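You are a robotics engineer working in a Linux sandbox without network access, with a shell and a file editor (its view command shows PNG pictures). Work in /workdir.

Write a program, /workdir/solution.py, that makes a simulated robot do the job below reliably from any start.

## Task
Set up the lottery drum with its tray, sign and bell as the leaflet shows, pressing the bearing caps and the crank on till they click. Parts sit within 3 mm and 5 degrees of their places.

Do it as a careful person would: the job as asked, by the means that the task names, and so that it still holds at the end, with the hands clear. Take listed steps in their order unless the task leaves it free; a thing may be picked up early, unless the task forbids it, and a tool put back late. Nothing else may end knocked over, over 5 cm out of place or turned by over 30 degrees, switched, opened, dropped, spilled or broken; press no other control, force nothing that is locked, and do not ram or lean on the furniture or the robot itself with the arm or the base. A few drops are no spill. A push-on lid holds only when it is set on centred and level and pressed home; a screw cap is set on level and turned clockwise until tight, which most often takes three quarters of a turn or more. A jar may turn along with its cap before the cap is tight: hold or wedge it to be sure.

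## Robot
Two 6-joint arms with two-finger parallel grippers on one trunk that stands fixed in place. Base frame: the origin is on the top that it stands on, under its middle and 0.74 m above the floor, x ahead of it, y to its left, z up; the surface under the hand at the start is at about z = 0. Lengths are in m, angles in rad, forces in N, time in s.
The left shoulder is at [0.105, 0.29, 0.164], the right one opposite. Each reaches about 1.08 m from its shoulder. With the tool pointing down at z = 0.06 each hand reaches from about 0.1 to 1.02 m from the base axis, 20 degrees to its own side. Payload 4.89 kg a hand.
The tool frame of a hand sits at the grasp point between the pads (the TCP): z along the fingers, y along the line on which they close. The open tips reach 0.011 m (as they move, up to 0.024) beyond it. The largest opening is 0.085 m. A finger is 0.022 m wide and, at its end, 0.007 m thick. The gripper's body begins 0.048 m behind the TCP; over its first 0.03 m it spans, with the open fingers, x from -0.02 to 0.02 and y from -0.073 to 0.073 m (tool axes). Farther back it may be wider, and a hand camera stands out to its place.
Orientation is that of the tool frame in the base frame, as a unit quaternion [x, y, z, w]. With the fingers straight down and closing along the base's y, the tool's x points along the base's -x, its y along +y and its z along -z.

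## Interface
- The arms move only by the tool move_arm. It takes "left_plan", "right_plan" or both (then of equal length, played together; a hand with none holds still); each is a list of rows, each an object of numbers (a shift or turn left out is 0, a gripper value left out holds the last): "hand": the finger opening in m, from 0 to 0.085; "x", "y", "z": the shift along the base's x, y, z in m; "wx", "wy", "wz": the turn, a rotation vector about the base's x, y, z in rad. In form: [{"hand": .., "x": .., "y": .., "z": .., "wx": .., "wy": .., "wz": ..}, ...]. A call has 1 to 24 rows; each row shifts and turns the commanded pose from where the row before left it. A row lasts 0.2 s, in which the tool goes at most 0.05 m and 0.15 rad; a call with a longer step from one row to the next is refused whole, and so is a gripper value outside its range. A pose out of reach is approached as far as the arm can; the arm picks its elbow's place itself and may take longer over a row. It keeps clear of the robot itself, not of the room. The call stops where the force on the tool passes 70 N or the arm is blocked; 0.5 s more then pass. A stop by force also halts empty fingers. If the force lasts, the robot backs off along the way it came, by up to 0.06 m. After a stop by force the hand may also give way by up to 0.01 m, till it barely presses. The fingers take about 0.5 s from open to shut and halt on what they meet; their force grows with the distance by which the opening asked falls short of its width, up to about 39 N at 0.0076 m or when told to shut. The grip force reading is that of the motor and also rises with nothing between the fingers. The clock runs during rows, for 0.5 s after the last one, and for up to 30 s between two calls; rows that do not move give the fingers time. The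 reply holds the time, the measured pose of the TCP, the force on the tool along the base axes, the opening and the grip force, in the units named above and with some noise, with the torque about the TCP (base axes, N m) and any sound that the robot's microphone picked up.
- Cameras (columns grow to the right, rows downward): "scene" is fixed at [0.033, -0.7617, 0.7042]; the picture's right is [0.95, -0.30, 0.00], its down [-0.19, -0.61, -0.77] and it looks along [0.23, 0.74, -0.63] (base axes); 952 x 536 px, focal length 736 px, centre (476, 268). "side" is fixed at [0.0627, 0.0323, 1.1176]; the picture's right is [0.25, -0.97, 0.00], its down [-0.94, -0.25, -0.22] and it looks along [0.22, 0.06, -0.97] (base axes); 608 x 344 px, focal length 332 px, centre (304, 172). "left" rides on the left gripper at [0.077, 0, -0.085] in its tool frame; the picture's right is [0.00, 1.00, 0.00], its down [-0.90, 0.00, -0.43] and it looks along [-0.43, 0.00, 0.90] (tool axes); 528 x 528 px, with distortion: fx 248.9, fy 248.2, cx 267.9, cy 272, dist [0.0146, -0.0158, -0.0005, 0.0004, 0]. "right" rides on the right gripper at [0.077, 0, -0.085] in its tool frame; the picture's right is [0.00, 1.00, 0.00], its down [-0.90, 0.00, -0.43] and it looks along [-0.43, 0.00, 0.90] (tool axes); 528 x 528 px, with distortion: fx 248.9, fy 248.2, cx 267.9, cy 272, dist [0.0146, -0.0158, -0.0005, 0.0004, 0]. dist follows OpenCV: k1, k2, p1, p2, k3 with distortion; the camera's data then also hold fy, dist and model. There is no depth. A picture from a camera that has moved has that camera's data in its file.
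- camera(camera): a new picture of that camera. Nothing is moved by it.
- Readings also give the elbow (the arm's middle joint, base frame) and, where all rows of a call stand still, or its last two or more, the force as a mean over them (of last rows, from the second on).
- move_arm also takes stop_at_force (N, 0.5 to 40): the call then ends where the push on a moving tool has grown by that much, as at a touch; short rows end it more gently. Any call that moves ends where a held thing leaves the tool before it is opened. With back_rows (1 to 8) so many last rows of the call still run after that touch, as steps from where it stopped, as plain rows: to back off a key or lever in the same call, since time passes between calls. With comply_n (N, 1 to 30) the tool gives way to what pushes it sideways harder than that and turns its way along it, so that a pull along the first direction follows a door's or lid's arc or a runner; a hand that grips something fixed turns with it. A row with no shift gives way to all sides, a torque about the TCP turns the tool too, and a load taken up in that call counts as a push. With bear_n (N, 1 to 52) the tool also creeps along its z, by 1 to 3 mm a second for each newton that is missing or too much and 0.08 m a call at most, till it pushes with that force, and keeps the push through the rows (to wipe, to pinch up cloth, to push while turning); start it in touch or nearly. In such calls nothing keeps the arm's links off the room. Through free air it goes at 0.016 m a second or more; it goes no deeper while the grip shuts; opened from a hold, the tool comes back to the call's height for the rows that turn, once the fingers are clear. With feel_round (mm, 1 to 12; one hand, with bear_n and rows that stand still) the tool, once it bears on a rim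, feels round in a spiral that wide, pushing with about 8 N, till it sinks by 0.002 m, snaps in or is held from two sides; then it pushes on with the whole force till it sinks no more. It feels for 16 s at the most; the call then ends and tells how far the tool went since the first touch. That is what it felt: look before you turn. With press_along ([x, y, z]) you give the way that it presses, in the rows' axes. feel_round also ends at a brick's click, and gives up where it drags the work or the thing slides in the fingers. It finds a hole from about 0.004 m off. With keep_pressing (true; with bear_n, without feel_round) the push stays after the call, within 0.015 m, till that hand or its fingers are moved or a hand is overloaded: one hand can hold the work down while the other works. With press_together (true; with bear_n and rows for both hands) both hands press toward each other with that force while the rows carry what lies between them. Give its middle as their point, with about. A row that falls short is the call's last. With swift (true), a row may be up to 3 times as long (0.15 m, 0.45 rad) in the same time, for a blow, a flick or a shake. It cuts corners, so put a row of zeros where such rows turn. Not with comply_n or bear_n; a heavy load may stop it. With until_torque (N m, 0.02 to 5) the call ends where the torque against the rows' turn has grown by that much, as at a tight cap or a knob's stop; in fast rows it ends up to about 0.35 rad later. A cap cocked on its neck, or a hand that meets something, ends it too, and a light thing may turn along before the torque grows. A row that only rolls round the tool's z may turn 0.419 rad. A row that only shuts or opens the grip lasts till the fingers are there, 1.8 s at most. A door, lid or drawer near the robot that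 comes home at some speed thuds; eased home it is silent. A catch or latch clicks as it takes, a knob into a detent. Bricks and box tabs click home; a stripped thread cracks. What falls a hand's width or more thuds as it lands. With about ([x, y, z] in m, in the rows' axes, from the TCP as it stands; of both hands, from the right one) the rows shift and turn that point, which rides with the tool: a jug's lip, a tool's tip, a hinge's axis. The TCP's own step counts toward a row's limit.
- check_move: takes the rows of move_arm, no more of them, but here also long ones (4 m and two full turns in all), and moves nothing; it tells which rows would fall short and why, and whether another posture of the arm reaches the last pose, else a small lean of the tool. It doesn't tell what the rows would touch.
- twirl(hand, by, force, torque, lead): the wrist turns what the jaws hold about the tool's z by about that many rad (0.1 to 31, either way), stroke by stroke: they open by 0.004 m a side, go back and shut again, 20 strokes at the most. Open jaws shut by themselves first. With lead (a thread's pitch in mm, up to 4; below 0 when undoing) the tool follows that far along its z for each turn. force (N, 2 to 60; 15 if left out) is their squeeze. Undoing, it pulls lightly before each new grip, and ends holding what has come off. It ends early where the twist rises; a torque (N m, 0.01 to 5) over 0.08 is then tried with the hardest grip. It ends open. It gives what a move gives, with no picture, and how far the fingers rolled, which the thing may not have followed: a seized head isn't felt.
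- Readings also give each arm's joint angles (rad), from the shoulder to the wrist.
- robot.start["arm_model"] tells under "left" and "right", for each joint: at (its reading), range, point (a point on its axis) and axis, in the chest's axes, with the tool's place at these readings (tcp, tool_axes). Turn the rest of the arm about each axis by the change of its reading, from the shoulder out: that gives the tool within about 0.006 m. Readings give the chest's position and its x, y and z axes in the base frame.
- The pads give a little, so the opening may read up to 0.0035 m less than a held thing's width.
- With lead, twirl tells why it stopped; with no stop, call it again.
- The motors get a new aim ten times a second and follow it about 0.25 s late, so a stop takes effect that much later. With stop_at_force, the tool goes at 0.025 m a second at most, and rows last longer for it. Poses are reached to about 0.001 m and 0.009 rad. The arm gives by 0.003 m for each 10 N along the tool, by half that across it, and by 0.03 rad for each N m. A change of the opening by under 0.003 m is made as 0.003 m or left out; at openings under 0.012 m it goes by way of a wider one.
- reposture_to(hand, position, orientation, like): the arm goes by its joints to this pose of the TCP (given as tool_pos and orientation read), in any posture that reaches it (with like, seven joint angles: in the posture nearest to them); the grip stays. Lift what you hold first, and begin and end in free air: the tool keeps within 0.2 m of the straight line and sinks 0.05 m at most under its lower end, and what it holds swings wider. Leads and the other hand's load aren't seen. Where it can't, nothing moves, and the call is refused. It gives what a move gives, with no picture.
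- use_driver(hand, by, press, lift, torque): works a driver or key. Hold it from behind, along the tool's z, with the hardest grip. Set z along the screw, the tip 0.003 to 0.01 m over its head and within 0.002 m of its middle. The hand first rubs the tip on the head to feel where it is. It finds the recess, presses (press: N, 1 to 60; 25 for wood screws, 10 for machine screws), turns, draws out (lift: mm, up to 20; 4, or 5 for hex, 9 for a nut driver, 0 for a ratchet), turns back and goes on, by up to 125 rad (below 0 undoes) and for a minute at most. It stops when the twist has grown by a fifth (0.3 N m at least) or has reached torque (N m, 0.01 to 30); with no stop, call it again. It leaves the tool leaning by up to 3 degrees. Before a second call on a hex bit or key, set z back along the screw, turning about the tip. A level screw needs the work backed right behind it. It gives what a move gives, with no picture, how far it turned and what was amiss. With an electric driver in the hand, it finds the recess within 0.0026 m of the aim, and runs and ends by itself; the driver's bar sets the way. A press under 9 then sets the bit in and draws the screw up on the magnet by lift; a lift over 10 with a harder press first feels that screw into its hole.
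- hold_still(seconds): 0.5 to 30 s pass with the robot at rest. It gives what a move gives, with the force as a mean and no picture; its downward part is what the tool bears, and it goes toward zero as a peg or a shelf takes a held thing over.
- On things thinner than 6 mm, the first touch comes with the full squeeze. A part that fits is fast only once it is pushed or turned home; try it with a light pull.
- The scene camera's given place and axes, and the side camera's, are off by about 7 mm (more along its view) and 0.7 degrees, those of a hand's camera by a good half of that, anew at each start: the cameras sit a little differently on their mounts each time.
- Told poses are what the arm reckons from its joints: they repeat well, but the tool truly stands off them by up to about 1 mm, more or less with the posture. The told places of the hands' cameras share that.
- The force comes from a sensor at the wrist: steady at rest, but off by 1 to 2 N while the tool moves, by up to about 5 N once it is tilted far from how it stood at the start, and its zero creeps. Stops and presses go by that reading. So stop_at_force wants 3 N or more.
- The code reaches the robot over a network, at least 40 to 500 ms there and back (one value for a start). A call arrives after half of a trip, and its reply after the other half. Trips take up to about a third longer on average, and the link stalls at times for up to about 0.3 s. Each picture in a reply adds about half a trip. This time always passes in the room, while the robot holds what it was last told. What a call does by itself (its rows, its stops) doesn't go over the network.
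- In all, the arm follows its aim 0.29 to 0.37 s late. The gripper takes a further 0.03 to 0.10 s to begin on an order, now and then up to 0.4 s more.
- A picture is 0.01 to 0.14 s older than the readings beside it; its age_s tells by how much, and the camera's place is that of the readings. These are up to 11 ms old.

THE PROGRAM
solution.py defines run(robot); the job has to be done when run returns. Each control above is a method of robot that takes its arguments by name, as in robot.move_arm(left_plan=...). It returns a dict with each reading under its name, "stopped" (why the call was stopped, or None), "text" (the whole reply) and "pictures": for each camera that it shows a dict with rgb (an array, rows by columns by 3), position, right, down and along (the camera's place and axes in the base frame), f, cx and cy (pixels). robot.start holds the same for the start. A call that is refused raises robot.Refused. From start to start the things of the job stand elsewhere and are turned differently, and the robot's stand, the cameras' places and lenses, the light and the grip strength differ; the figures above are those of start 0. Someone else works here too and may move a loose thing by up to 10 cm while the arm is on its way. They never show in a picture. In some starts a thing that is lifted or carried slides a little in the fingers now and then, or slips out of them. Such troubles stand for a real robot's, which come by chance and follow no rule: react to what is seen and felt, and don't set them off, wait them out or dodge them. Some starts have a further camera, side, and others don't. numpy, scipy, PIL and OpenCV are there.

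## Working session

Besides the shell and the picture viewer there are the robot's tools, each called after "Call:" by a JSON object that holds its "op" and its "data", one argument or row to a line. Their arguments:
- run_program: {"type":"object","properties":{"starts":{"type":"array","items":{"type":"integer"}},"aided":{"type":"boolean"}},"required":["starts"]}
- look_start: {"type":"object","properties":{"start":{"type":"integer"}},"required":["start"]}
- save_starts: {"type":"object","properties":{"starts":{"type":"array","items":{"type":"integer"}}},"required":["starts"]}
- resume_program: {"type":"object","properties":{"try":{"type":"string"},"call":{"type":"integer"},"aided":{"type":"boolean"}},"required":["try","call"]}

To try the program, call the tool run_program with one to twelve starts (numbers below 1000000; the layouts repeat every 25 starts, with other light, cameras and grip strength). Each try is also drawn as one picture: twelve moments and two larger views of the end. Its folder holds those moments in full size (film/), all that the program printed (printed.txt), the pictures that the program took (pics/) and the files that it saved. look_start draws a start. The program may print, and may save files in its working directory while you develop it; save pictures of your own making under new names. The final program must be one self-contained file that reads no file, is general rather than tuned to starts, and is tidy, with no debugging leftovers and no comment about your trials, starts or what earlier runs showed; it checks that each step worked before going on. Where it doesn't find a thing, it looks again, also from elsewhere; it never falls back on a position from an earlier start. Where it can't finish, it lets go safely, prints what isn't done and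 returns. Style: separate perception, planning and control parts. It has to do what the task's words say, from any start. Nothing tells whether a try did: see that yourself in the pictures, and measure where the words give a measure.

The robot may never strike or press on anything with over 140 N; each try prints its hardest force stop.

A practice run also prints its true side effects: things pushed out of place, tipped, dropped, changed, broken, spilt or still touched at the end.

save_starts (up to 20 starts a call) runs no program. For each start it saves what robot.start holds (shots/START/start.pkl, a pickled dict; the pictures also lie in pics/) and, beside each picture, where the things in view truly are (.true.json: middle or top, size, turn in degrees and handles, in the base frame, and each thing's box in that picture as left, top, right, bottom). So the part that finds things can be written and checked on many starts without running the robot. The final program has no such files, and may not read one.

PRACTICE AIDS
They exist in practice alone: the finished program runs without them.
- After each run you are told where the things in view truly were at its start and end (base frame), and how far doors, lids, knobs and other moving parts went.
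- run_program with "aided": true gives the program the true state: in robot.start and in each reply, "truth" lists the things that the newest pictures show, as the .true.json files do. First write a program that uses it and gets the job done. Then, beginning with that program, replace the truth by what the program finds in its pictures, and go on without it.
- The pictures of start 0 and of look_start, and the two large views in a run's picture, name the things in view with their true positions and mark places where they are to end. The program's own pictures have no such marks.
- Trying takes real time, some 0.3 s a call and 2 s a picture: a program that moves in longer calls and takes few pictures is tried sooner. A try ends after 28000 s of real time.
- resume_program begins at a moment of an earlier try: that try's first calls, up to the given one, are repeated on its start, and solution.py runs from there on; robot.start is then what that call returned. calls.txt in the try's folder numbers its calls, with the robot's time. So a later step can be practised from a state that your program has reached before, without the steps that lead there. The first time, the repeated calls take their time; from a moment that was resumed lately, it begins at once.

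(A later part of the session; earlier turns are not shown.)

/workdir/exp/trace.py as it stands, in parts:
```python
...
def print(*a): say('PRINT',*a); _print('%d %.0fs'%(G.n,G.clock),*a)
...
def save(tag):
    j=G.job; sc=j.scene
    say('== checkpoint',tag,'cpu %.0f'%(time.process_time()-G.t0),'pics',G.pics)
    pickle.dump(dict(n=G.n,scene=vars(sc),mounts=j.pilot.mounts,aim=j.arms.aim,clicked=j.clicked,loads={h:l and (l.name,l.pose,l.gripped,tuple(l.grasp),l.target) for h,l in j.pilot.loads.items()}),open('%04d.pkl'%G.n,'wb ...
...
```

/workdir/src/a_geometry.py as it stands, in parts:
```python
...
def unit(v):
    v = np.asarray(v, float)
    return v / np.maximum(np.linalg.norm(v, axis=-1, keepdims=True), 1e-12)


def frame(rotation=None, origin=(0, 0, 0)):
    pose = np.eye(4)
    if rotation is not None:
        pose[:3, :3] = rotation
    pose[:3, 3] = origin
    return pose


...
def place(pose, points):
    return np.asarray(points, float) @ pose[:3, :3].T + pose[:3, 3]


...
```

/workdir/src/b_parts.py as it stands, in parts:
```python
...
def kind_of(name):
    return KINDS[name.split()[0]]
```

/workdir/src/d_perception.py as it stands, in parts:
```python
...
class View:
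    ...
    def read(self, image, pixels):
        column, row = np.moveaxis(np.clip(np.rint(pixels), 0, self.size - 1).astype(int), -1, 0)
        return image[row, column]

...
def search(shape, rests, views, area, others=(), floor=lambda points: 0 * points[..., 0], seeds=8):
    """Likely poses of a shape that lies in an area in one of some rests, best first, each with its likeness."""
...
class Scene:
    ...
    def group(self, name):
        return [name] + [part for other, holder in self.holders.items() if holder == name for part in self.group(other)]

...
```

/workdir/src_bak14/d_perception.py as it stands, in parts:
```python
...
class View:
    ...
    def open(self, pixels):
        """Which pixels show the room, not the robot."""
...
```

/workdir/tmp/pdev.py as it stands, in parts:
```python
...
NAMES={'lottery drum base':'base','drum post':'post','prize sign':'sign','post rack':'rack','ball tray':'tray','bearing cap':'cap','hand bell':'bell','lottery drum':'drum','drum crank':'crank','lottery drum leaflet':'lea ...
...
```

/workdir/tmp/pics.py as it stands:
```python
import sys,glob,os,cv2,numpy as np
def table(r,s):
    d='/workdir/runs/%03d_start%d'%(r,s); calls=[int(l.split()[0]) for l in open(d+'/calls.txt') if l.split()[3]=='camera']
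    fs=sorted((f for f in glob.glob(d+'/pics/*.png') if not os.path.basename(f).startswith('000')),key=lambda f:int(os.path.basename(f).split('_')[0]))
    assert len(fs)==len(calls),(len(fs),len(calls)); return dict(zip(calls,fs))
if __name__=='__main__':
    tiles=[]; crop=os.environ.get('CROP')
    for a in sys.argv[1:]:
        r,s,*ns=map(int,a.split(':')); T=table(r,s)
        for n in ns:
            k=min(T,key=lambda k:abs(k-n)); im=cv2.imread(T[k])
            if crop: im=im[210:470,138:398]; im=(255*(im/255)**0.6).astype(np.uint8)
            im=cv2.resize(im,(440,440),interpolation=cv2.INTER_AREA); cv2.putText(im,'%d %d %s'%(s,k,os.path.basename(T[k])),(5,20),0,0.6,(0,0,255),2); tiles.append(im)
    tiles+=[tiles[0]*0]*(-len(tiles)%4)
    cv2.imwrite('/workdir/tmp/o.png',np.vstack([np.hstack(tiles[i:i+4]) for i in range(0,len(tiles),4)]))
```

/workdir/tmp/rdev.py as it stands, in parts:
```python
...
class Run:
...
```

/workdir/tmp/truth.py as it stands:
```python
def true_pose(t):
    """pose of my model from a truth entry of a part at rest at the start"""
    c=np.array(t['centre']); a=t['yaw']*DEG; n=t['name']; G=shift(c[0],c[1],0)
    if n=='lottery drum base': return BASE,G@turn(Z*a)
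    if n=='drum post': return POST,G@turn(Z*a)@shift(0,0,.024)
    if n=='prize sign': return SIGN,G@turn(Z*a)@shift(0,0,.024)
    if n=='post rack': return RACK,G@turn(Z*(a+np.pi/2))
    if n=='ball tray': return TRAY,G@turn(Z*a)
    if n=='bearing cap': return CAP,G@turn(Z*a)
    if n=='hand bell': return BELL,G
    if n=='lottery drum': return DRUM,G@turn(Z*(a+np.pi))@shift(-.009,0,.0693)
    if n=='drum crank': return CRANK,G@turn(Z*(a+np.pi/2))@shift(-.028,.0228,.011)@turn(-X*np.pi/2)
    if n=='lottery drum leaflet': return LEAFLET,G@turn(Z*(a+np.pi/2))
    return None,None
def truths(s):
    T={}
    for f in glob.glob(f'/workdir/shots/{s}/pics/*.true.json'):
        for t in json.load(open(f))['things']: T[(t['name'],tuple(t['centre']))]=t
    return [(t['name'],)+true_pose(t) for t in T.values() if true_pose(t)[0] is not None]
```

```bash
cd /workdir && cat > tmp/t100.py <<'E'
import glob,re,numpy as np,cv2,collections
S=collections.defaultdict(list)
for f in sorted(glob.glob('/workdir/runs/0*/trace.txt')):
    name=None; cur=[]
    def flush():
        global cur
        if cur and name: S[name].append((f.split('/')[-2],np.array(cur)))
        cur=[]
    for l in open(f):
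        m=re.search(r' pick (\w+( \d)?) ',l)
        if m: flush(); name=m.group(1)
        if ' seat ' in l or 'checkpoint' in l: flush()
        m=re.search(r'peck \[(.*?)\] -> (\S+) \[(.*?)\]',l)
        if m: cur.append([*map(float,m.group(1).split()),float(m.group(2)),*map(float,m.group(3).split())])
    flush()
import pickle; pickle.dump(dict(S),open('/workdir/tmp/pecks.pkl','wb'))
tiles=[]
for names,entry in ((['cap 1'],10),(['cap 2'],10),(['post 1','post 2'],16),(['sign'],14),(['tray'],5),(['bell'],9),(['drum'],29)):
    seq=[a for n in names for _,a in S[n] if a.shape[1]==5]; ok=[a for a in seq if a[-1,2]<min(0.3*entry,3) and a[-1,2]>-5]
    n=np.array([len(a) for a in ok]); end=np.array([a[-1,3:] for a in ok]); err=np.vstack([a[:,3:]-a[:,:2] for a in seq])
    print(names,len(seq),'ok',len(ok),'pecks mean %.1f'%n.mean(),np.sort(n)[-8:],'end mean',end.mean(0).round(2),'sd',end.std(0).round(2),'exec',err.mean(0).round(2),err.std(0).round(2))
    if len(tiles)>=8: continue
    for rel in (0,1):
        im=np.full((440,440,3),255,np.uint8)
        for k in range(-4,5): cv2.line(im,(220+50*k,0),(220+50*k,440),(220,220,220) if k else (0,0,0)); cv2.line(im,(0,220+50*k),(440,220+50*k),(220,220,220) if k else (0,0,0))
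        for a in ok:
            for p in (a[:-1] if rel else a):
                q=p[3:]-rel*a[-1,3:]; c=(0,160,0) if p[2]<3 else (0,140,255) if p[2]<entry-0.7 else (0,0,255)
                cv2.circle(im,(int(220+50*q[0]+np.random.uniform(-2,2)),int(220-50*q[1]+np.random.uniform(-2,2))),2,c,-1)
        cv2.putText(im,names[0]+(' misses rel. to hit' if rel else ' all'),(5,20),0,0.6,(0,0,0),1); tiles.append(im)
cv2.imwrite('/workdir/tmp/o.png',np.vstack([np.hstack(tiles[i::2]) for i in (0,1)]))
E
python tmp/t100.py; grep -n "def slid_in_hand" -A32 src/d_perception.py
```

```text
['cap 1'] 49 ok 47 pecks mean 4.4 [ 7  8  9 13 15 15 16 20] end mean [-0.28  0.  ] sd [0.68 0.53] exec [-0.08  0.04] [0.42 0.4 ]
['cap 2'] 56 ok 47 pecks mean 3.2 [ 6  6  6  6  8  8  9 17] end mean [ 0.26 -0.02] sd [0.56 0.51] exec [-0.04  0.03] [0.44 0.42]
['post 1', 'post 2'] 104 ok 98 pecks mean 1.1 [1 2 2 2 2 2 3 5] end mean [0.05 0.08] sd [0.36 0.44] exec [-0.05  0.08] [0.48 0.49]
['sign'] 42 ok 37 pecks mean 2.1 [ 3  4  4  4  5  5  5 15] end mean [-0.63 -0.02] sd [0.57 0.3 ] exec [-0.26  0.01] [0.58 0.46]
['tray'] 52 ok 41 pecks mean 2.9 [ 5  5  5  6  6  7  9 13] end mean [-0.09 -0.02] sd [0.65 0.42] exec [ 0.04 -0.06] [0.46 0.47]
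['bell'] 39 ok 39 pecks mean 1.0 [1 1 1 1 1 1 1 1] end mean [-0.09  0.16] sd [0.5  0.38] exec [-0.08  0.16] [0.5  0.38]
['drum'] 50 ok 47 pecks mean 1.0 [1 1 1 1 1 1 1 2] end mean [-0.03  0.14] sd [0.41 0.3 ] exec [-0.12  0.08] [0.45 0.38]
574:def slid_in_hand(shape, gripped, views):
575-    """A held shape's pose in the tool's frame, given where it was gripped and that it may since have slid down."""
576-    down, slides = unit(-views[-1].tool[2, :3] * (1, 0, 1)), np.arange(-3, 22, 0.5) * MM
577-    scores = np.zeros(len(slides))
578-    for view, (index, slide) in itertools.product(views, enumerate(slides)):
579-        pose = view.tool @ shift(*slide * down) @ gripped
580-        edges = Edges(view, shape, pose, (), 4.0, held=True)
581-        if len(edges.local) > 2:
582-            pixels_per_mm = edges.slopes(pose, view.tool)[:, :3] @ down * MM
583-            weights = np.minimum(pixels_per_mm ** 2, 1.0) * np.where(edges.rim, 1.0, 0.2)
584-            scores[index] += edges.match(pose, 2.5)[1] @ weights / (weights.sum() + 2)
585-    slide = slides[scores.argmax()]
586-    return shift(*slide * down) @ gripped if slide > 2.4 * MM else gripped
587-
588-
589-class Scene:
590-    """Where the things stand.  A part that sits on another moves with it."""
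591-
592-    def __init__(self):
593-        self.poses, self.holders, self.walls = {}, {}, []
594-        self.doubtful = set()
595-
596-    def add(self, name, pose, holder=None):
597-        self.poses[name], self.holders[name] = pose, holder
598-
599-    def remove(self, name):
600-        del self.poses[name], self.holders[name]
601-
602-    def group(self, name):
603-        return [name] + [part for other, holder in self.holders.items() if holder == name for part in self.group(other)]
604-
605-    def move(self, name, pose):
606-        change = pose @ inverse(self.poses[name])
```

View /workdir/tmp/o.png

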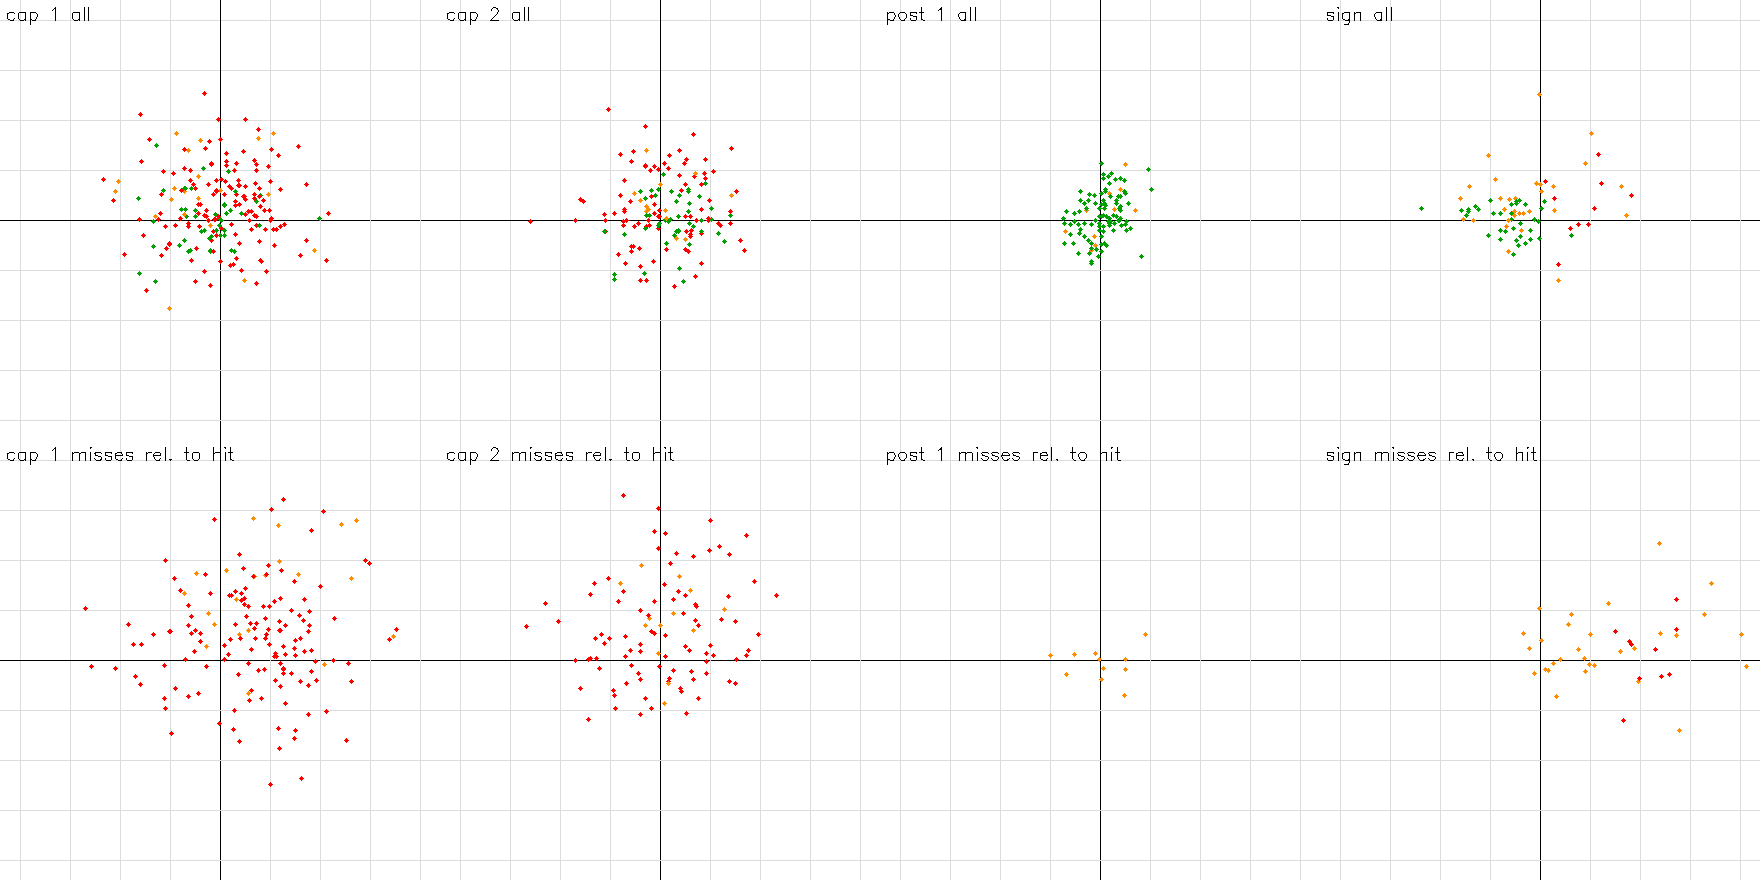

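```bash
cd /workdir && python - <<'E'
import sys; sys.path.insert(0,'/workdir/tmp')
from pics import table
print([k for k in table(36,39) if 35<k<300])
E
python tmp/pics.py 36:39:48:54:57:166:170:174:178:182; cat tmp/pdev.py | head -40; grep -h "slid" runs/0*/trace.txt | grep -v "slid \[[- 0.]*\]" | cut -c1-130 | head -50
```

```text
[36, 40, 42, 48, 54, 57, 166, 169, 174, 179, 185, 191, 195, 199, 202, 210, 213, 216, 219, 223, 227, 231, 234, 237, 240, 243, 247, 250, 258, 261, 264, 267, 271, 275, 279, 282, 285, 288, 293, 296, 299]
def heading(pose): return np.arctan2(pose[1,0],pose[0,0])
exec(open('/workdir/tmp/dev.py').read())
for f in 'b_parts c_robot d_perception'.split(): exec(compile(open(f'/workdir/src/{f}.py').read(),f,'exec'))
exec(open('/workdir/tmp/truth.py').read())
NAMES={'lottery drum base':'base','drum post':'post','prize sign':'sign','post rack':'rack','ball tray':'tray','bearing cap':'cap','hand bell':'bell','lottery drum':'drum','drum crank':'crank','lottery drum leaflet':'leaflet'}
def mkview(l,mounts):
    r=l['read']; h=l['hand']; bodies=[(MAST,SAME)]; C=[]
    for k in HANDS:
        P=frame(Rotation.from_quat(r[k+'_orientation']).as_matrix(),r[k+'_tool_pos']); bodies.append((gripper(min(max(r[k+'_width'],0),WIDEST)),P))
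        C.append(forward(k,np.delete(r[k+'_joint angles'],2))[1][0])
        if k==h: tool=P
    v=View(l["pic"],tool,mounts[h],bodies,(np.vstack(C),np.tile(BALL_RADII,2))); v.tag=l['tag']; v.hand=h; v.rgb=l['pic']['rgb']; v.tool=tool
    return v
def data(s):
    D=pickle.load(open(f'/workdir/runs/006_start{s}/data.pkl','rb')); mounts={h:np.eye(4) for h in HANDS}
    import os
    f=f'/workdir/tmp/mounts{s}.pkl'
    if os.path.exists(f) and USECAL: mounts=pickle.load(open(f,'rb'))
    return [mkview(l,mounts) for l in D['log']],[(NAMES[t['name']],)+true_pose(t) for t in D['truth']],mounts
USECAL=True
def overlay(v,shape,P,size=400,pad=1.25,draw=True,gam=0.6):
    c=v.project(place(P,shape.corners)); mid=(c.min(0)+c.max(0))/2; r=(c.max(0)-c.min(0)).max()/2*pad; k=size/(2*r)
    A=np.array([[-k,0,size/2+k*mid[0]],[0,-k,size/2+k*mid[1]]]); im=cv2.warpAffine(v.rgb,A,(size,size),flags=cv2.INTER_CUBIC); im=(255*(im/255.)**gam).astype(np.uint8).copy()
    if draw:
        picked,px,ac,rim=_edges_in(v,shape,P); ok=~shape.hides(shape.edge_points[picked],place(inverse(P),v.eye))
        for p,m in zip(px[ok],rim[ok]): cv2.circle(im,tuple(np.rint(A@np.r_[p,1]).astype(int)),1,(0,255,0) if m else (0,255,255),-1)
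    return im
  55  118s    slid [-0.  0.  6.] w 12.0 truth-model (array([-0.3, -0.2,  0.1]), 0) 0.2s
  58  127s    slid [0. 0. 6.] w 12.0 truth-model (array([ 0.9, -0.3, -0.1]), 0) 0.4s
  83  167s    slid [-0.2  0.  21.5] w 12.0 truth-model (array([ 0.7,  0. , -3. ]), 1) 0.2s
  86  175s    slid [-0.   0.  21.5] w 12.0 truth-model (array([ 1. , -0. , -2.4]), 1) 0.4s
 265  521s    slid [-1.5  0.   5.8] w 36.9 truth-model (array([ 0.2, -0.3,  0.7]), 2) 0.1s
 267  524s    slid [-1.3  0.   4.8] w 36.9 truth-model (array([-0.2, -0.4, -0.3]), 2) 0.3s
  60  122s    slid [-0.   0.   4.5] w 12.2 truth-model (array([0.3, 0.3, 0.7]), 0) 0.4s
  87  162s    slid [-0.  0.  7.] w 12.2 truth-model (array([-0. ,  0.4, -0.2]), 1) 0.2s
  90  170s    slid [-0.   0.   7.5] w 12.2 truth-model (array([-0.2,  0.1, -0.1]), 1) 0.3s
 533  976s    slid [0.  0.  5.5] w 6.1 truth-model (array([ 0. , -0.6,  0.3]), 0) 0.2s
 536  984s    slid [0.  0.  5.5] w 6.1 truth-model (array([-0.2, -0.2, -0.2]), 0) 0.3s
 117  249s    slid [-0.   0.   6.5] w 70.0 truth-model (array([ 0. ,  0.9, -0.1]), 1) 0.3s
 120  258s    slid [-0.  0.  6.] w 70.0 truth-model (array([-0.5,  1. , -0.1]), 1) 0.6s
 160  328s    slid [-0.  0.  4.] w 54.0 truth-model (array([-0.1,  0.6,  0.5]), 90) 0.3s
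 162  332s    slid [-0.  0.  4.] w 54.0 truth-model (array([-0.3,  0.7, -0.2]), 90) 0.6s
  54  106s    slid [-0.  0. 17.] w 11.9 truth-model (array([ 0.3,  0.4, -0.3]), 0) 0.2s
  57  114s    slid [-0.  0. 17.] w 11.9 truth-model (array([ 0.2,  1.3, -6.9]), 0) 0.4s
 107  206s    slid [0. 0. 6.] w 11.9 truth-model (array([ 0.3,  0.5, -0.5]), 0) 0.2s
 110  214s    slid [ 0.  0. 13.] w 11.9 truth-model (array([ 0.4, -0.4,  1.4]), 0) 0.4s
 555  949s    slid [-0.   0.   9.5] w 6.1 truth-model (array([ 0.3, -0.2, -0.3]), 0) 0.2s
 558  957s    slid [-0.   0.   9.5] w 6.1 truth-model (array([ 0.1, -0.5, -0.3]), 0) 0.3s
 546  942s    slid [-0.  0.  6.] w 6.1 truth-model (array([-0.3, -0.2,  0.1]), 0) 0.3s
 549  950s    slid [-0.  0.  6.] w 6.1 truth-model (array([ 0.1, -1.1,  0.4]), 0) 0.5s
  85  170s    slid [-0.  0.  3.] w 12.0 truth-model (array([0.5, 1.3, 3. ]), 0) 0.2s
  55  116s    slid [-0.1  0.  21.5] w 12.0 truth-model (array([ 0.7, -0.5,  2.7]), 0) 0.2s
  58  124s    slid [-0.1  0.  17. ] w 12.0 truth-model (array([ 0.5, -1. , -0.7]), 0) 0.4s
  83  164s    slid [-0.  0.  4.] w 12.0 truth-model (array([0.3, 1.3, 1.3]), 0) 0.2s
  86  173s    slid [-0.  0.  4.] w 12.0 truth-model (array([-0.7,  0.5,  1.6]), 0) 0.3s
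 177  348s    slid [0.6 0.  2.4] w 36.8 truth-model (array([-0.8, -0.3, -1.1]), 1) 0.1s
 179  352s    slid [0.6 0.  2.4] w 36.8 truth-model (array([-1. , -0.5, -2. ]), 2) 0.2s
  83  180s    slid [0. 0. 4.] w 12.0 truth-model (array([-0.3,  0.4,  4. ]), 0) 0.2s
 557 1220s    slid [-0.8  0.   2.9] w 37.2 truth-model (array([-0.2, -0.2,  0.9]), 0) 0.1s
 559 1224s    slid [-0.6  0.   2.4] w 37.2 truth-model (array([ 0.6, -0.6,  1. ]), 1) 0.3s
 377  813s   ! _slide_in: it did not go into its seat
 549 1142s   ! _slide_in: it did not go into its seat
 554 1152s    slid [5.7 0.  5.6] w 30.0 truth-model (array([ 1.3, -5.5,  2.7]), 5) 0.3s
 557 1159s    slid [3.2 0.  3.2] w 30.0 truth-model (array([ 1.1, -5.4, -0.5]), 5) 0.5s
 713 1465s   ! _slide_in: it did not go into its seat
 718 1475s    slid [10.6  0.  10.6] w 30.0 truth-model (array([-1. ,  2.6, -0.5]), 1) 0.3s
 721 1483s    slid [10.2  0.  10.3] w 30.0 truth-model (array([-0.5,  2.5, -0. ]), 1) 0.6s
 903 1816s    slid [-0.   0.   5.5] w 12.0 truth-model (array([-0.8,  0.5,  0.4]), 0) 0.2s
 906 1825s    slid [-0.  0.  5.] w 12.0 truth-model (array([-1.1,  0.2, -0. ]), 0) 0.4s
 987 1951s    slid [-0.   0.   3.5] w 54.0 truth-model (array([-0.4,  0.1, -0.3]), 90) 0.3s
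 989 1954s    slid [-0.   0.   3.5] w 54.0 truth-model (array([-0.6,  0.3,  0.1]), 90) 0.7s
 100  205s    slid [0.  0.  5.5] w 11.9 truth-model (array([ 0.2, -0.1, -0.1]), 0) 0.2s
 103  213s    slid [0.  0.  5.5] w 11.9 truth-model (array([ 0.7,  0.2, -0.1]), 0) 0.4s
 211  401s    slid [-0.  0. 11.] w 53.9 truth-model (array([ 0.3,  0.2, -0.7]), 90) 0.3s
 213  404s    slid [-0.  0. 11.] w 53.9 truth-model (array([ 0.1, -0.1, -0.6]), 90) 0.6s
 248  479s    slid [-0.6  0.   2.4] w 36.7 truth-model (array([ 0.5, -0.2, -0.1]), 1) 0.1s
 250  482s    slid [-0.9  0.   3.4] w 36.7 truth-model (array([ 0.3, -0.4, -0.7]), 2) 0.2s
```

View /workdir/tmp/o.png

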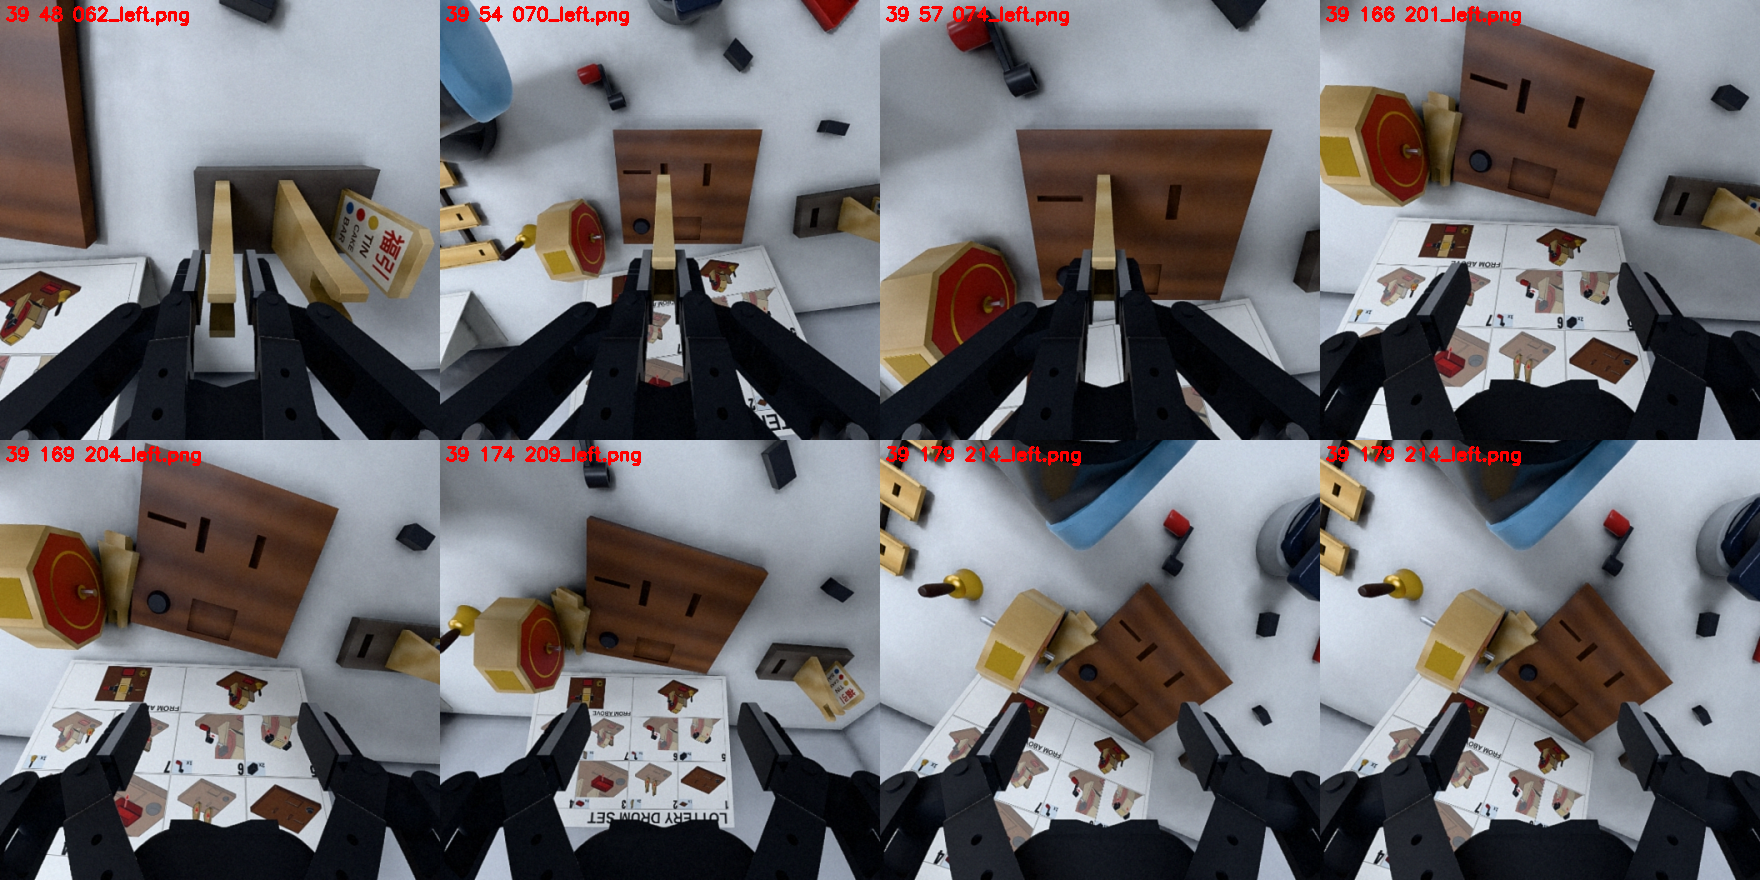

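```bash
cd /workdir && sed -n '1,135p' src/d_perception.py
```

```text
# =============================================================================
# Perception
# =============================================================================

# Ranges of redness, yellowness and log brightness, all relative to the table's top.  Black mirrors the brown base.
COLOURS = {
    "black": [((-0.18, 0.08), (-0.24, 0.09), (-9.0, -0.58)), ((-0.18, 0.26), (-0.24, 0.11), (-9.0, -2.0))],
    "brown": [((0.09, 0.30), (0.02, 0.24), (-2.1, -0.4))],
    "wood": [((0.035, 0.15), (0.085, 0.33), (-1.35, 0.25))],
    "gold": [((0.03, 0.18), (0.20, 0.50), (-1.6, 0.25))],
    "red": [((0.21, 1.00), (-0.10, 0.14), (-2.0, 0.0))],
    "rack": [((0.005, 0.135), (0.01, 0.19), (-2.3, -0.7))],
    "card": [((0.02, 0.15), (0.04, 0.33), (-1.2, 0.3)), ((0.002, 0.5), (0.012, 0.07), (-0.9, 0.35))],
    "handle": [((0.05, 0.30), (-0.02, 0.22), (-2.9, -0.8))],
}
SOFTNESS = np.array([0.012, 0.012, 0.12], np.float32)


def _tones(light):
    """Redness, yellowness and log brightness of each pixel, taking the bright grey in the picture as white."""
    samples = light[::4, ::4].reshape(-1, 3) + 1e-4
    logs = np.log(samples)
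    casts, cast = logs[:, ::2] - logs[:, 1:2], np.zeros(2)
    bright = logs[:, 1] > np.percentile(logs[:, 1], 55)
    for radius in (0.6, 0.4, 0.2, 0.15):
        offset = np.linalg.norm(casts - cast, axis=1)
        grey = bright & (offset <= max(radius, np.percentile(offset[bright], 3)))
        cast = np.median(casts[grey], axis=0)
    levels = (cv2.GaussianBlur(light, (0, 0), 0.6) / np.median(samples[grey], axis=0)) ** (1 / 2.2) + 0.04
    total = levels.sum(axis=2)
    return np.dstack([(levels[..., 0] - levels[..., 1]) / total, (levels[..., 1] - levels[..., 2]) / total,
                      np.log(total / 3)])


class View:
    """One picture of a camera, with the robot's own parts and the loads that hide things in it."""

    def __init__(self, picture, tool, mount, bodies, balls, loads=()):
        axes = Rotation.from_matrix(np.c_[picture["right"], picture["down"], picture["along"]]).as_matrix()
        self.told, self.tool, self.mount = frame(axes, picture["position"]), tool, mount
        self.focal = np.array([picture["f"], picture.get("fy", picture["f"])])
        self.middle = np.array([picture["cx"], picture["cy"]])
        self.lens = np.array(picture.get("dist", np.zeros(5)), float)
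        self.light = (picture["rgb"].astype(np.float32) / 255) ** 2.2
        self.tones = _tones(self.light)
        self.size = np.array(self.light.shape[1::-1])
        self.bodies, self.balls, self.loads = bodies, balls, loads
        self._maps, self._blocked = {}, None

    @property
    def pose(self):
        return self.told @ self.mount

    @property
    def eye(self):
        return self.pose[:3, 3]

    def project(self, points):
        """Pixels of points; those that the lens does not take in land far outside."""
        local = place(inverse(self.pose), points)
        flat = np.clip(local[..., :2] / np.maximum(local[..., 2:], 1e-4), -1.6, 1.6)
        x, y = flat[..., 0], flat[..., 1]
        k1, k2, p1, p2, _ = self.lens
        square = np.minimum(x * x + y * y, 2.4)
        bent = flat * (1 + square * (k1 + square * k2))[..., None]
        bent += np.stack([2 * p1 * x * y + p2 * (square + 2 * x * x),
                          p1 * (square + 2 * y * y) + 2 * p2 * x * y], axis=-1)
        return bent * self.focal + self.middle

    def colour(self, name):
        """How well each pixel matches a colour, from 0 to 1."""
        if name not in self._maps:
            inside = [(np.minimum(self.tones - low, high - self.tones) / SOFTNESS).min(axis=2)
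                      for low, high in np.array(COLOURS[name], np.float32).transpose(0, 2, 1)]
            self._maps[name] = np.clip(0.5 + 0.35 * np.max(inside, axis=0), 0, 1)
        return self._maps[name]

    def read(self, image, pixels):
        column, row = np.moveaxis(np.clip(np.rint(pixels), 0, self.size - 1).astype(int), -1, 0)
        return image[row, column]

    def framed(self, pixels):
        return np.all((pixels > 4) & (pixels < self.size - 5), axis=-1)

    def behind(self, points, bodies):
        """Which points have one of some things, given as shapes and poses, between them and the camera."""
        hidden = np.zeros(len(points), bool)
        for shape, pose in bodies:
            into = inverse(pose)
            hidden |= shape.hides(place(into, points), place(into, self.eye))
        return hidden

    def behind_robot(self, points):
        """Which points have a part of the robot between them and the camera."""
        eye, sights, (centres, radii) = self.eye, points - self.eye, self.balls
        shares = np.clip(sights @ (centres - eye).T / (sights ** 2).sum(axis=1)[:, None], 0, 1)
        misses = np.linalg.norm(eye + shares[..., None] * sights[:, None] - centres, axis=2)
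        return self.behind(points, self.bodies) | (misses < radii).any(axis=1)

    def free(self, pixels):
        """Which pixels show the room, not the robot."""
        if self._blocked is None:
            grid = np.stack(np.meshgrid(*(np.arange(2, size, 6.0) for size in self.size)), axis=-1)
            rays = np.dstack([(grid - self.middle) / self.focal, np.ones(grid.shape[:2])]) @ self.pose[:3, :3].T
            lengths = np.minimum(1.0, (self.eye[2] - 0.01) / np.maximum(-rays[..., 2:], 1e-6))
            hidden = self.behind_robot((self.eye + rays * lengths).reshape(-1, 3)).reshape(grid.shape[:2])
            blocked = cv2.resize(hidden.astype(np.uint8), tuple(self.size), interpolation=cv2.INTER_NEAREST)
            near = cv2.dilate(blocked, np.ones((29, 29), np.uint8)) & (self.colour("black") > 0.5)
            _, labels = cv2.connectedComponents(near | blocked)
            self._blocked = cv2.dilate(np.isin(labels, labels[blocked > 0]).astype(np.uint8),
                                       np.ones((7, 7), np.uint8)) > 0
        return self.framed(pixels) & ~self.read(self._blocked, pixels)

    def sees(self, points, others, held=False):
        """Which points are in plain sight among some things.  Those of a held part may lie right beside the fingers."""
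        pixels = self.project(points)
        if held:
            return self.framed(pixels) & ~self.behind_robot(points)
        seen = self.free(pixels)
        seen[seen] = ~self.behind(points[seen], [*others, *self.loads])
        return seen


def _edges_in(view, shape, pose):
    """The shape's edge points that face the camera: indices, pixels, outward directions, and which are outline."""
    sights = unit(place(inverse(pose), view.eye) - shape.edge_points)
    front = [(normals * sights).sum(axis=1) > 0.0 for normals in shape.edge_faces]
    rim = front[0] != front[1]
    picked = np.flatnonzero(rim | (front[0] & ~shape.edge_rounded))
    local = shape.edge_points[picked]
    outward = shape.edge_faces[0][picked] + shape.edge_faces[1][picked]
    pixels, along, out = view.project(place(pose, local + MM * np.array([0 * local, shape.edge_ways[picked], outward])))
    across = unit(along - pixels)[:, ::-1] * (1, -1)
    across *= np.where((across * (out - pixels)).sum(axis=1) < 0, -1, 1)[:, None]
```

```bash
cd /workdir && sed -n '135,215p' src/d_perception.py; grep -n "def between_pads" -A10 src/d_perception.py; cat > tmp/t101.py <<'E'
exec(open('/workdir/tmp/rdev.py').read())
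# dataset of held parts: (tag,name,gripped,keys,true slide)
D=[]
for d in sorted(glob.glob('/workdir/runs/0*/views.pkl')):
    r,s=d.split('/')[-2].split('_start'); r,s=int(r),int(s)
    try: R=Run(r,s)
    except Exception as e: continue
    for k,l in R.L.items():
        ld=l.get('loads',{}).get(k[1])
        if not ld or not l['truth'] or k not in R.files or len(ld)<5: continue
        name,_,gripped=ld[:3]; sh=kind_of(name).shape; rd=l['read']; T=frame(Rotation.from_quat(rd[k[1]+'_orientation']).as_matrix(),rd[k[1]+'_tool_pos'])
        c=place(T@gripped,sh.centre); tr=[np.array(t['centre'])-c for t in l['truth'] if NAMES.get(t['name'])==name.split()[0] and np.linalg.norm(c-t['centre'])<0.04]
        if not tr: continue
        down=T[:3,:3]@unit(-T[2,:3]*(1,0,1)); sl=tr[0]@down
        if np.linalg.norm(tr[0]-sl*down)<0.004: D.append((r,s,k,name,gripped,sl*1e3))
pickle.dump(D,open('/workdir/tmp/held.pkl','wb'))
import collections
for n in 'post sign tray drum cap crank bell'.split():
    v=np.array([d[5] for d in D if d[3].startswith(n)]); print(n,len(v),np.sort(v[v>2.8]).round().astype(int))
E
python tmp/t101.py
```

```text
    across *= np.where((across * (out - pixels)).sum(axis=1) < 0, -1, 1)[:, None]
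    return picked, pixels, across, rim[picked]


class Edges:
    """The edge points of a shape that a view shows, each with the steps in brightness found across it."""

    def __init__(self, view, shape, pose, others, reach, held=False):
        picked, pixels, across, rim = _edges_in(view, shape, pose)
        points = place(pose, shape.edge_points[picked])
        seen = view.framed(pixels) & ~shape.hides(shape.edge_points[picked], place(inverse(pose), view.eye))
        picked, pixels, across, rim, points = (a[seen] for a in (picked, pixels, across, rim, points))
        side = (across @ view.pose[:3, :2].T) * np.linalg.norm(points - view.eye, axis=1)[:, None] * 2.5 / view.focal[0]
        seen = view.sees(np.vstack([points - side, points + side]), others, held).reshape(2, -1).all(axis=0)
        picked, pixels, across, rim = (a[seen] for a in (picked, pixels, across, rim))

        offsets = pixels[None] - pixels[:, None]
        apart = np.abs(np.einsum("ijk,ik->ij", offsets, across))
        aside = np.abs(np.einsum("ijk,ik->ij", offsets, across[:, ::-1] * (1, -1)))
        crowded = (apart > 0.7) & (apart < 3.0) & (aside < 4) & (np.abs(across @ across.T) > 0.93)
        kept = rim | ~(crowded & rim).any(axis=1)
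        self.view, self.local, self.groups = view, shape.edge_points[picked[kept]], shape.edge_colours[picked[kept]]
        self.pixels, self.across, self.rim = pixels[kept], across[kept], rim[kept]
        self.weights = np.where(self.rim, 1.0, 0.6) * np.where((crowded & kept).any(axis=1)[kept], 0.3, 1.0)
        self.steps, self.strengths = self._scan(reach) if kept.any() else np.zeros((2, 0, 3))

    def _scan(self, reach):
        """The three strongest steps across each edge point: how far out they lie and how strong they are."""
        places = np.arange(-reach - 1.5, reach + 1.6, 0.5)
        lines = self.pixels[:, None] + places[:, None] * self.across[:, None]
        profile = 0
        for aside in (-1.5, -0.5, 0.5, 1.5):
            spots = (lines + aside * (self.across[:, ::-1] * (1, -1))[:, None]).astype(np.float32)
            profile = profile + cv2.remap(self.view.light, spots[..., 0], spots[..., 1], cv2.INTER_CUBIC) / 4
        slope = np.linalg.norm(profile[:, 4:] - profile[:, :-4], axis=2)
        level = np.linalg.norm(profile[:, 4:] + profile[:, :-4], axis=2)[:, 1:-1] + 0.03
        before, here, after = slope[:, :-2], slope[:, 1:-1], slope[:, 2:]
        strength = np.where((here > before) & (here >= after), here / level, 0.0)
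        spot = places[3:-3] + 0.25 * (before - after) / np.minimum(before - 2 * here + after, -1e-9)
        best = np.argsort(-strength, axis=1)[:, :3]
        return np.take_along_axis(spot, best, axis=1), np.take_along_axis(strength, best, axis=1)

    def match(self, pose, spread):
        """For the shape at a pose: how far each point is from its likeliest step, and how well that fits."""
        moved = ((self.view.project(place(pose, self.local)) - self.pixels) * self.across).sum(axis=1)
        misses = self.steps - moved[:, None]
        fits = np.clip((self.strengths - 0.03) / 0.17, 0, 1) / (1 + (misses / spread) ** 2) ** 2
        best, rows = fits.argmax(axis=1), np.arange(len(fits))
        return misses[rows, best], fits[rows, best]

    def slopes(self, pose, axes):
        """How each point moves across its edge with a shift and turn in some axes."""
        points = place(pose, self.local)
        here = self.view.project(points)
        gradient = np.stack([((self.view.project(points + 1e-5 * way) - here) * self.across).sum(axis=1) / 1e-5
                             for way in axes[:3, :3].T], axis=1)
        return np.c_[gradient, np.cross(place(inverse(axes), points), gradient)]


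# How far a pose may be off in a fit: its shift, then its turn.
FIXED = 1e-6
LYING = np.array([15 * MM, 15 * MM, FIXED, FIXED, FIXED, 12 * DEG])
SEATED = np.array([1.5 * MM] * 3 + [1.5 * DEG] * 3)
LEANING = np.array([6 * MM] * 3 + [8 * DEG] * 3)
IN_PADS = np.array([2 * MM, FIXED, 5 * MM, FIXED, 3 * DEG, FIXED])
MOUNT_SPREAD = np.array([4 * MM] * 3 + [0.5 * DEG] * 3)


def fit(shape, pose, views, others=(), spread=LYING, axes=None, reaches=(7, 4, 2.5), held=False, calibrate=False):
    """Moves a shape's pose, within the spread of a shift and turn in some axes, until its edges lie on the pictures'.

    With calibrate, the mount of the views' camera is corrected as well.
    """
    axes = shift(*place(pose, shape.centre)) if axes is None else axes
    count = 12 if calibrate else 6
    prior = np.diag(1 / np.r_[spread, MOUNT_SPREAD][:count] ** 2)
    state, start = np.zeros(count), pose
    for reach in reaches:
        sets = [edges for view in views for edges in [Edges(view, shape, pose, others, reach, held)]
                if len(edges.local) > 3]
        for width in np.array([0.6, 0.45, 0.35, 0.3]) * reach:
569:def between_pads(shape, pose, view):
570-    """How well a view shows a shape at about a pose between the fingers of its own hand."""
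571-    return likeness(shape, fit(shape, pose, [view], spread=IN_PADS, axes=view.tool, held=True), [view], held=True)[0]
572-
573-
574-def slid_in_hand(shape, gripped, views):
575-    """A held shape's pose in the tool's frame, given where it was gripped and that it may since have slid down."""
576-    down, slides = unit(-views[-1].tool[2, :3] * (1, 0, 1)), np.arange(-3, 22, 0.5) * MM
577-    scores = np.zeros(len(slides))
578-    for view, (index, slide) in itertools.product(views, enumerate(slides)):
579-        pose = view.tool @ shift(*slide * down) @ gripped
post 244 [ 3  3  4  4  4  4  4  5  5  6  6  6  6  6  6  7  8 12 14 15 15 17 18 18 19 20 20 24 24 24]
sign 119 [ 3  3  4  4  4  5  5  5  6  6  6  6  7  7  7  7  9  9 10 10 11 12 12]
tray 114 [4 5 5 5 5 6 6 7]
drum 114 [ 3  4  4  4  5  5  7  7  8  8 12 12 30 31]
cap 289 [4 4 4 5 5 5 5 5 5 6 6 8 8 8 9]
crank 112 []
bell 96 []
```

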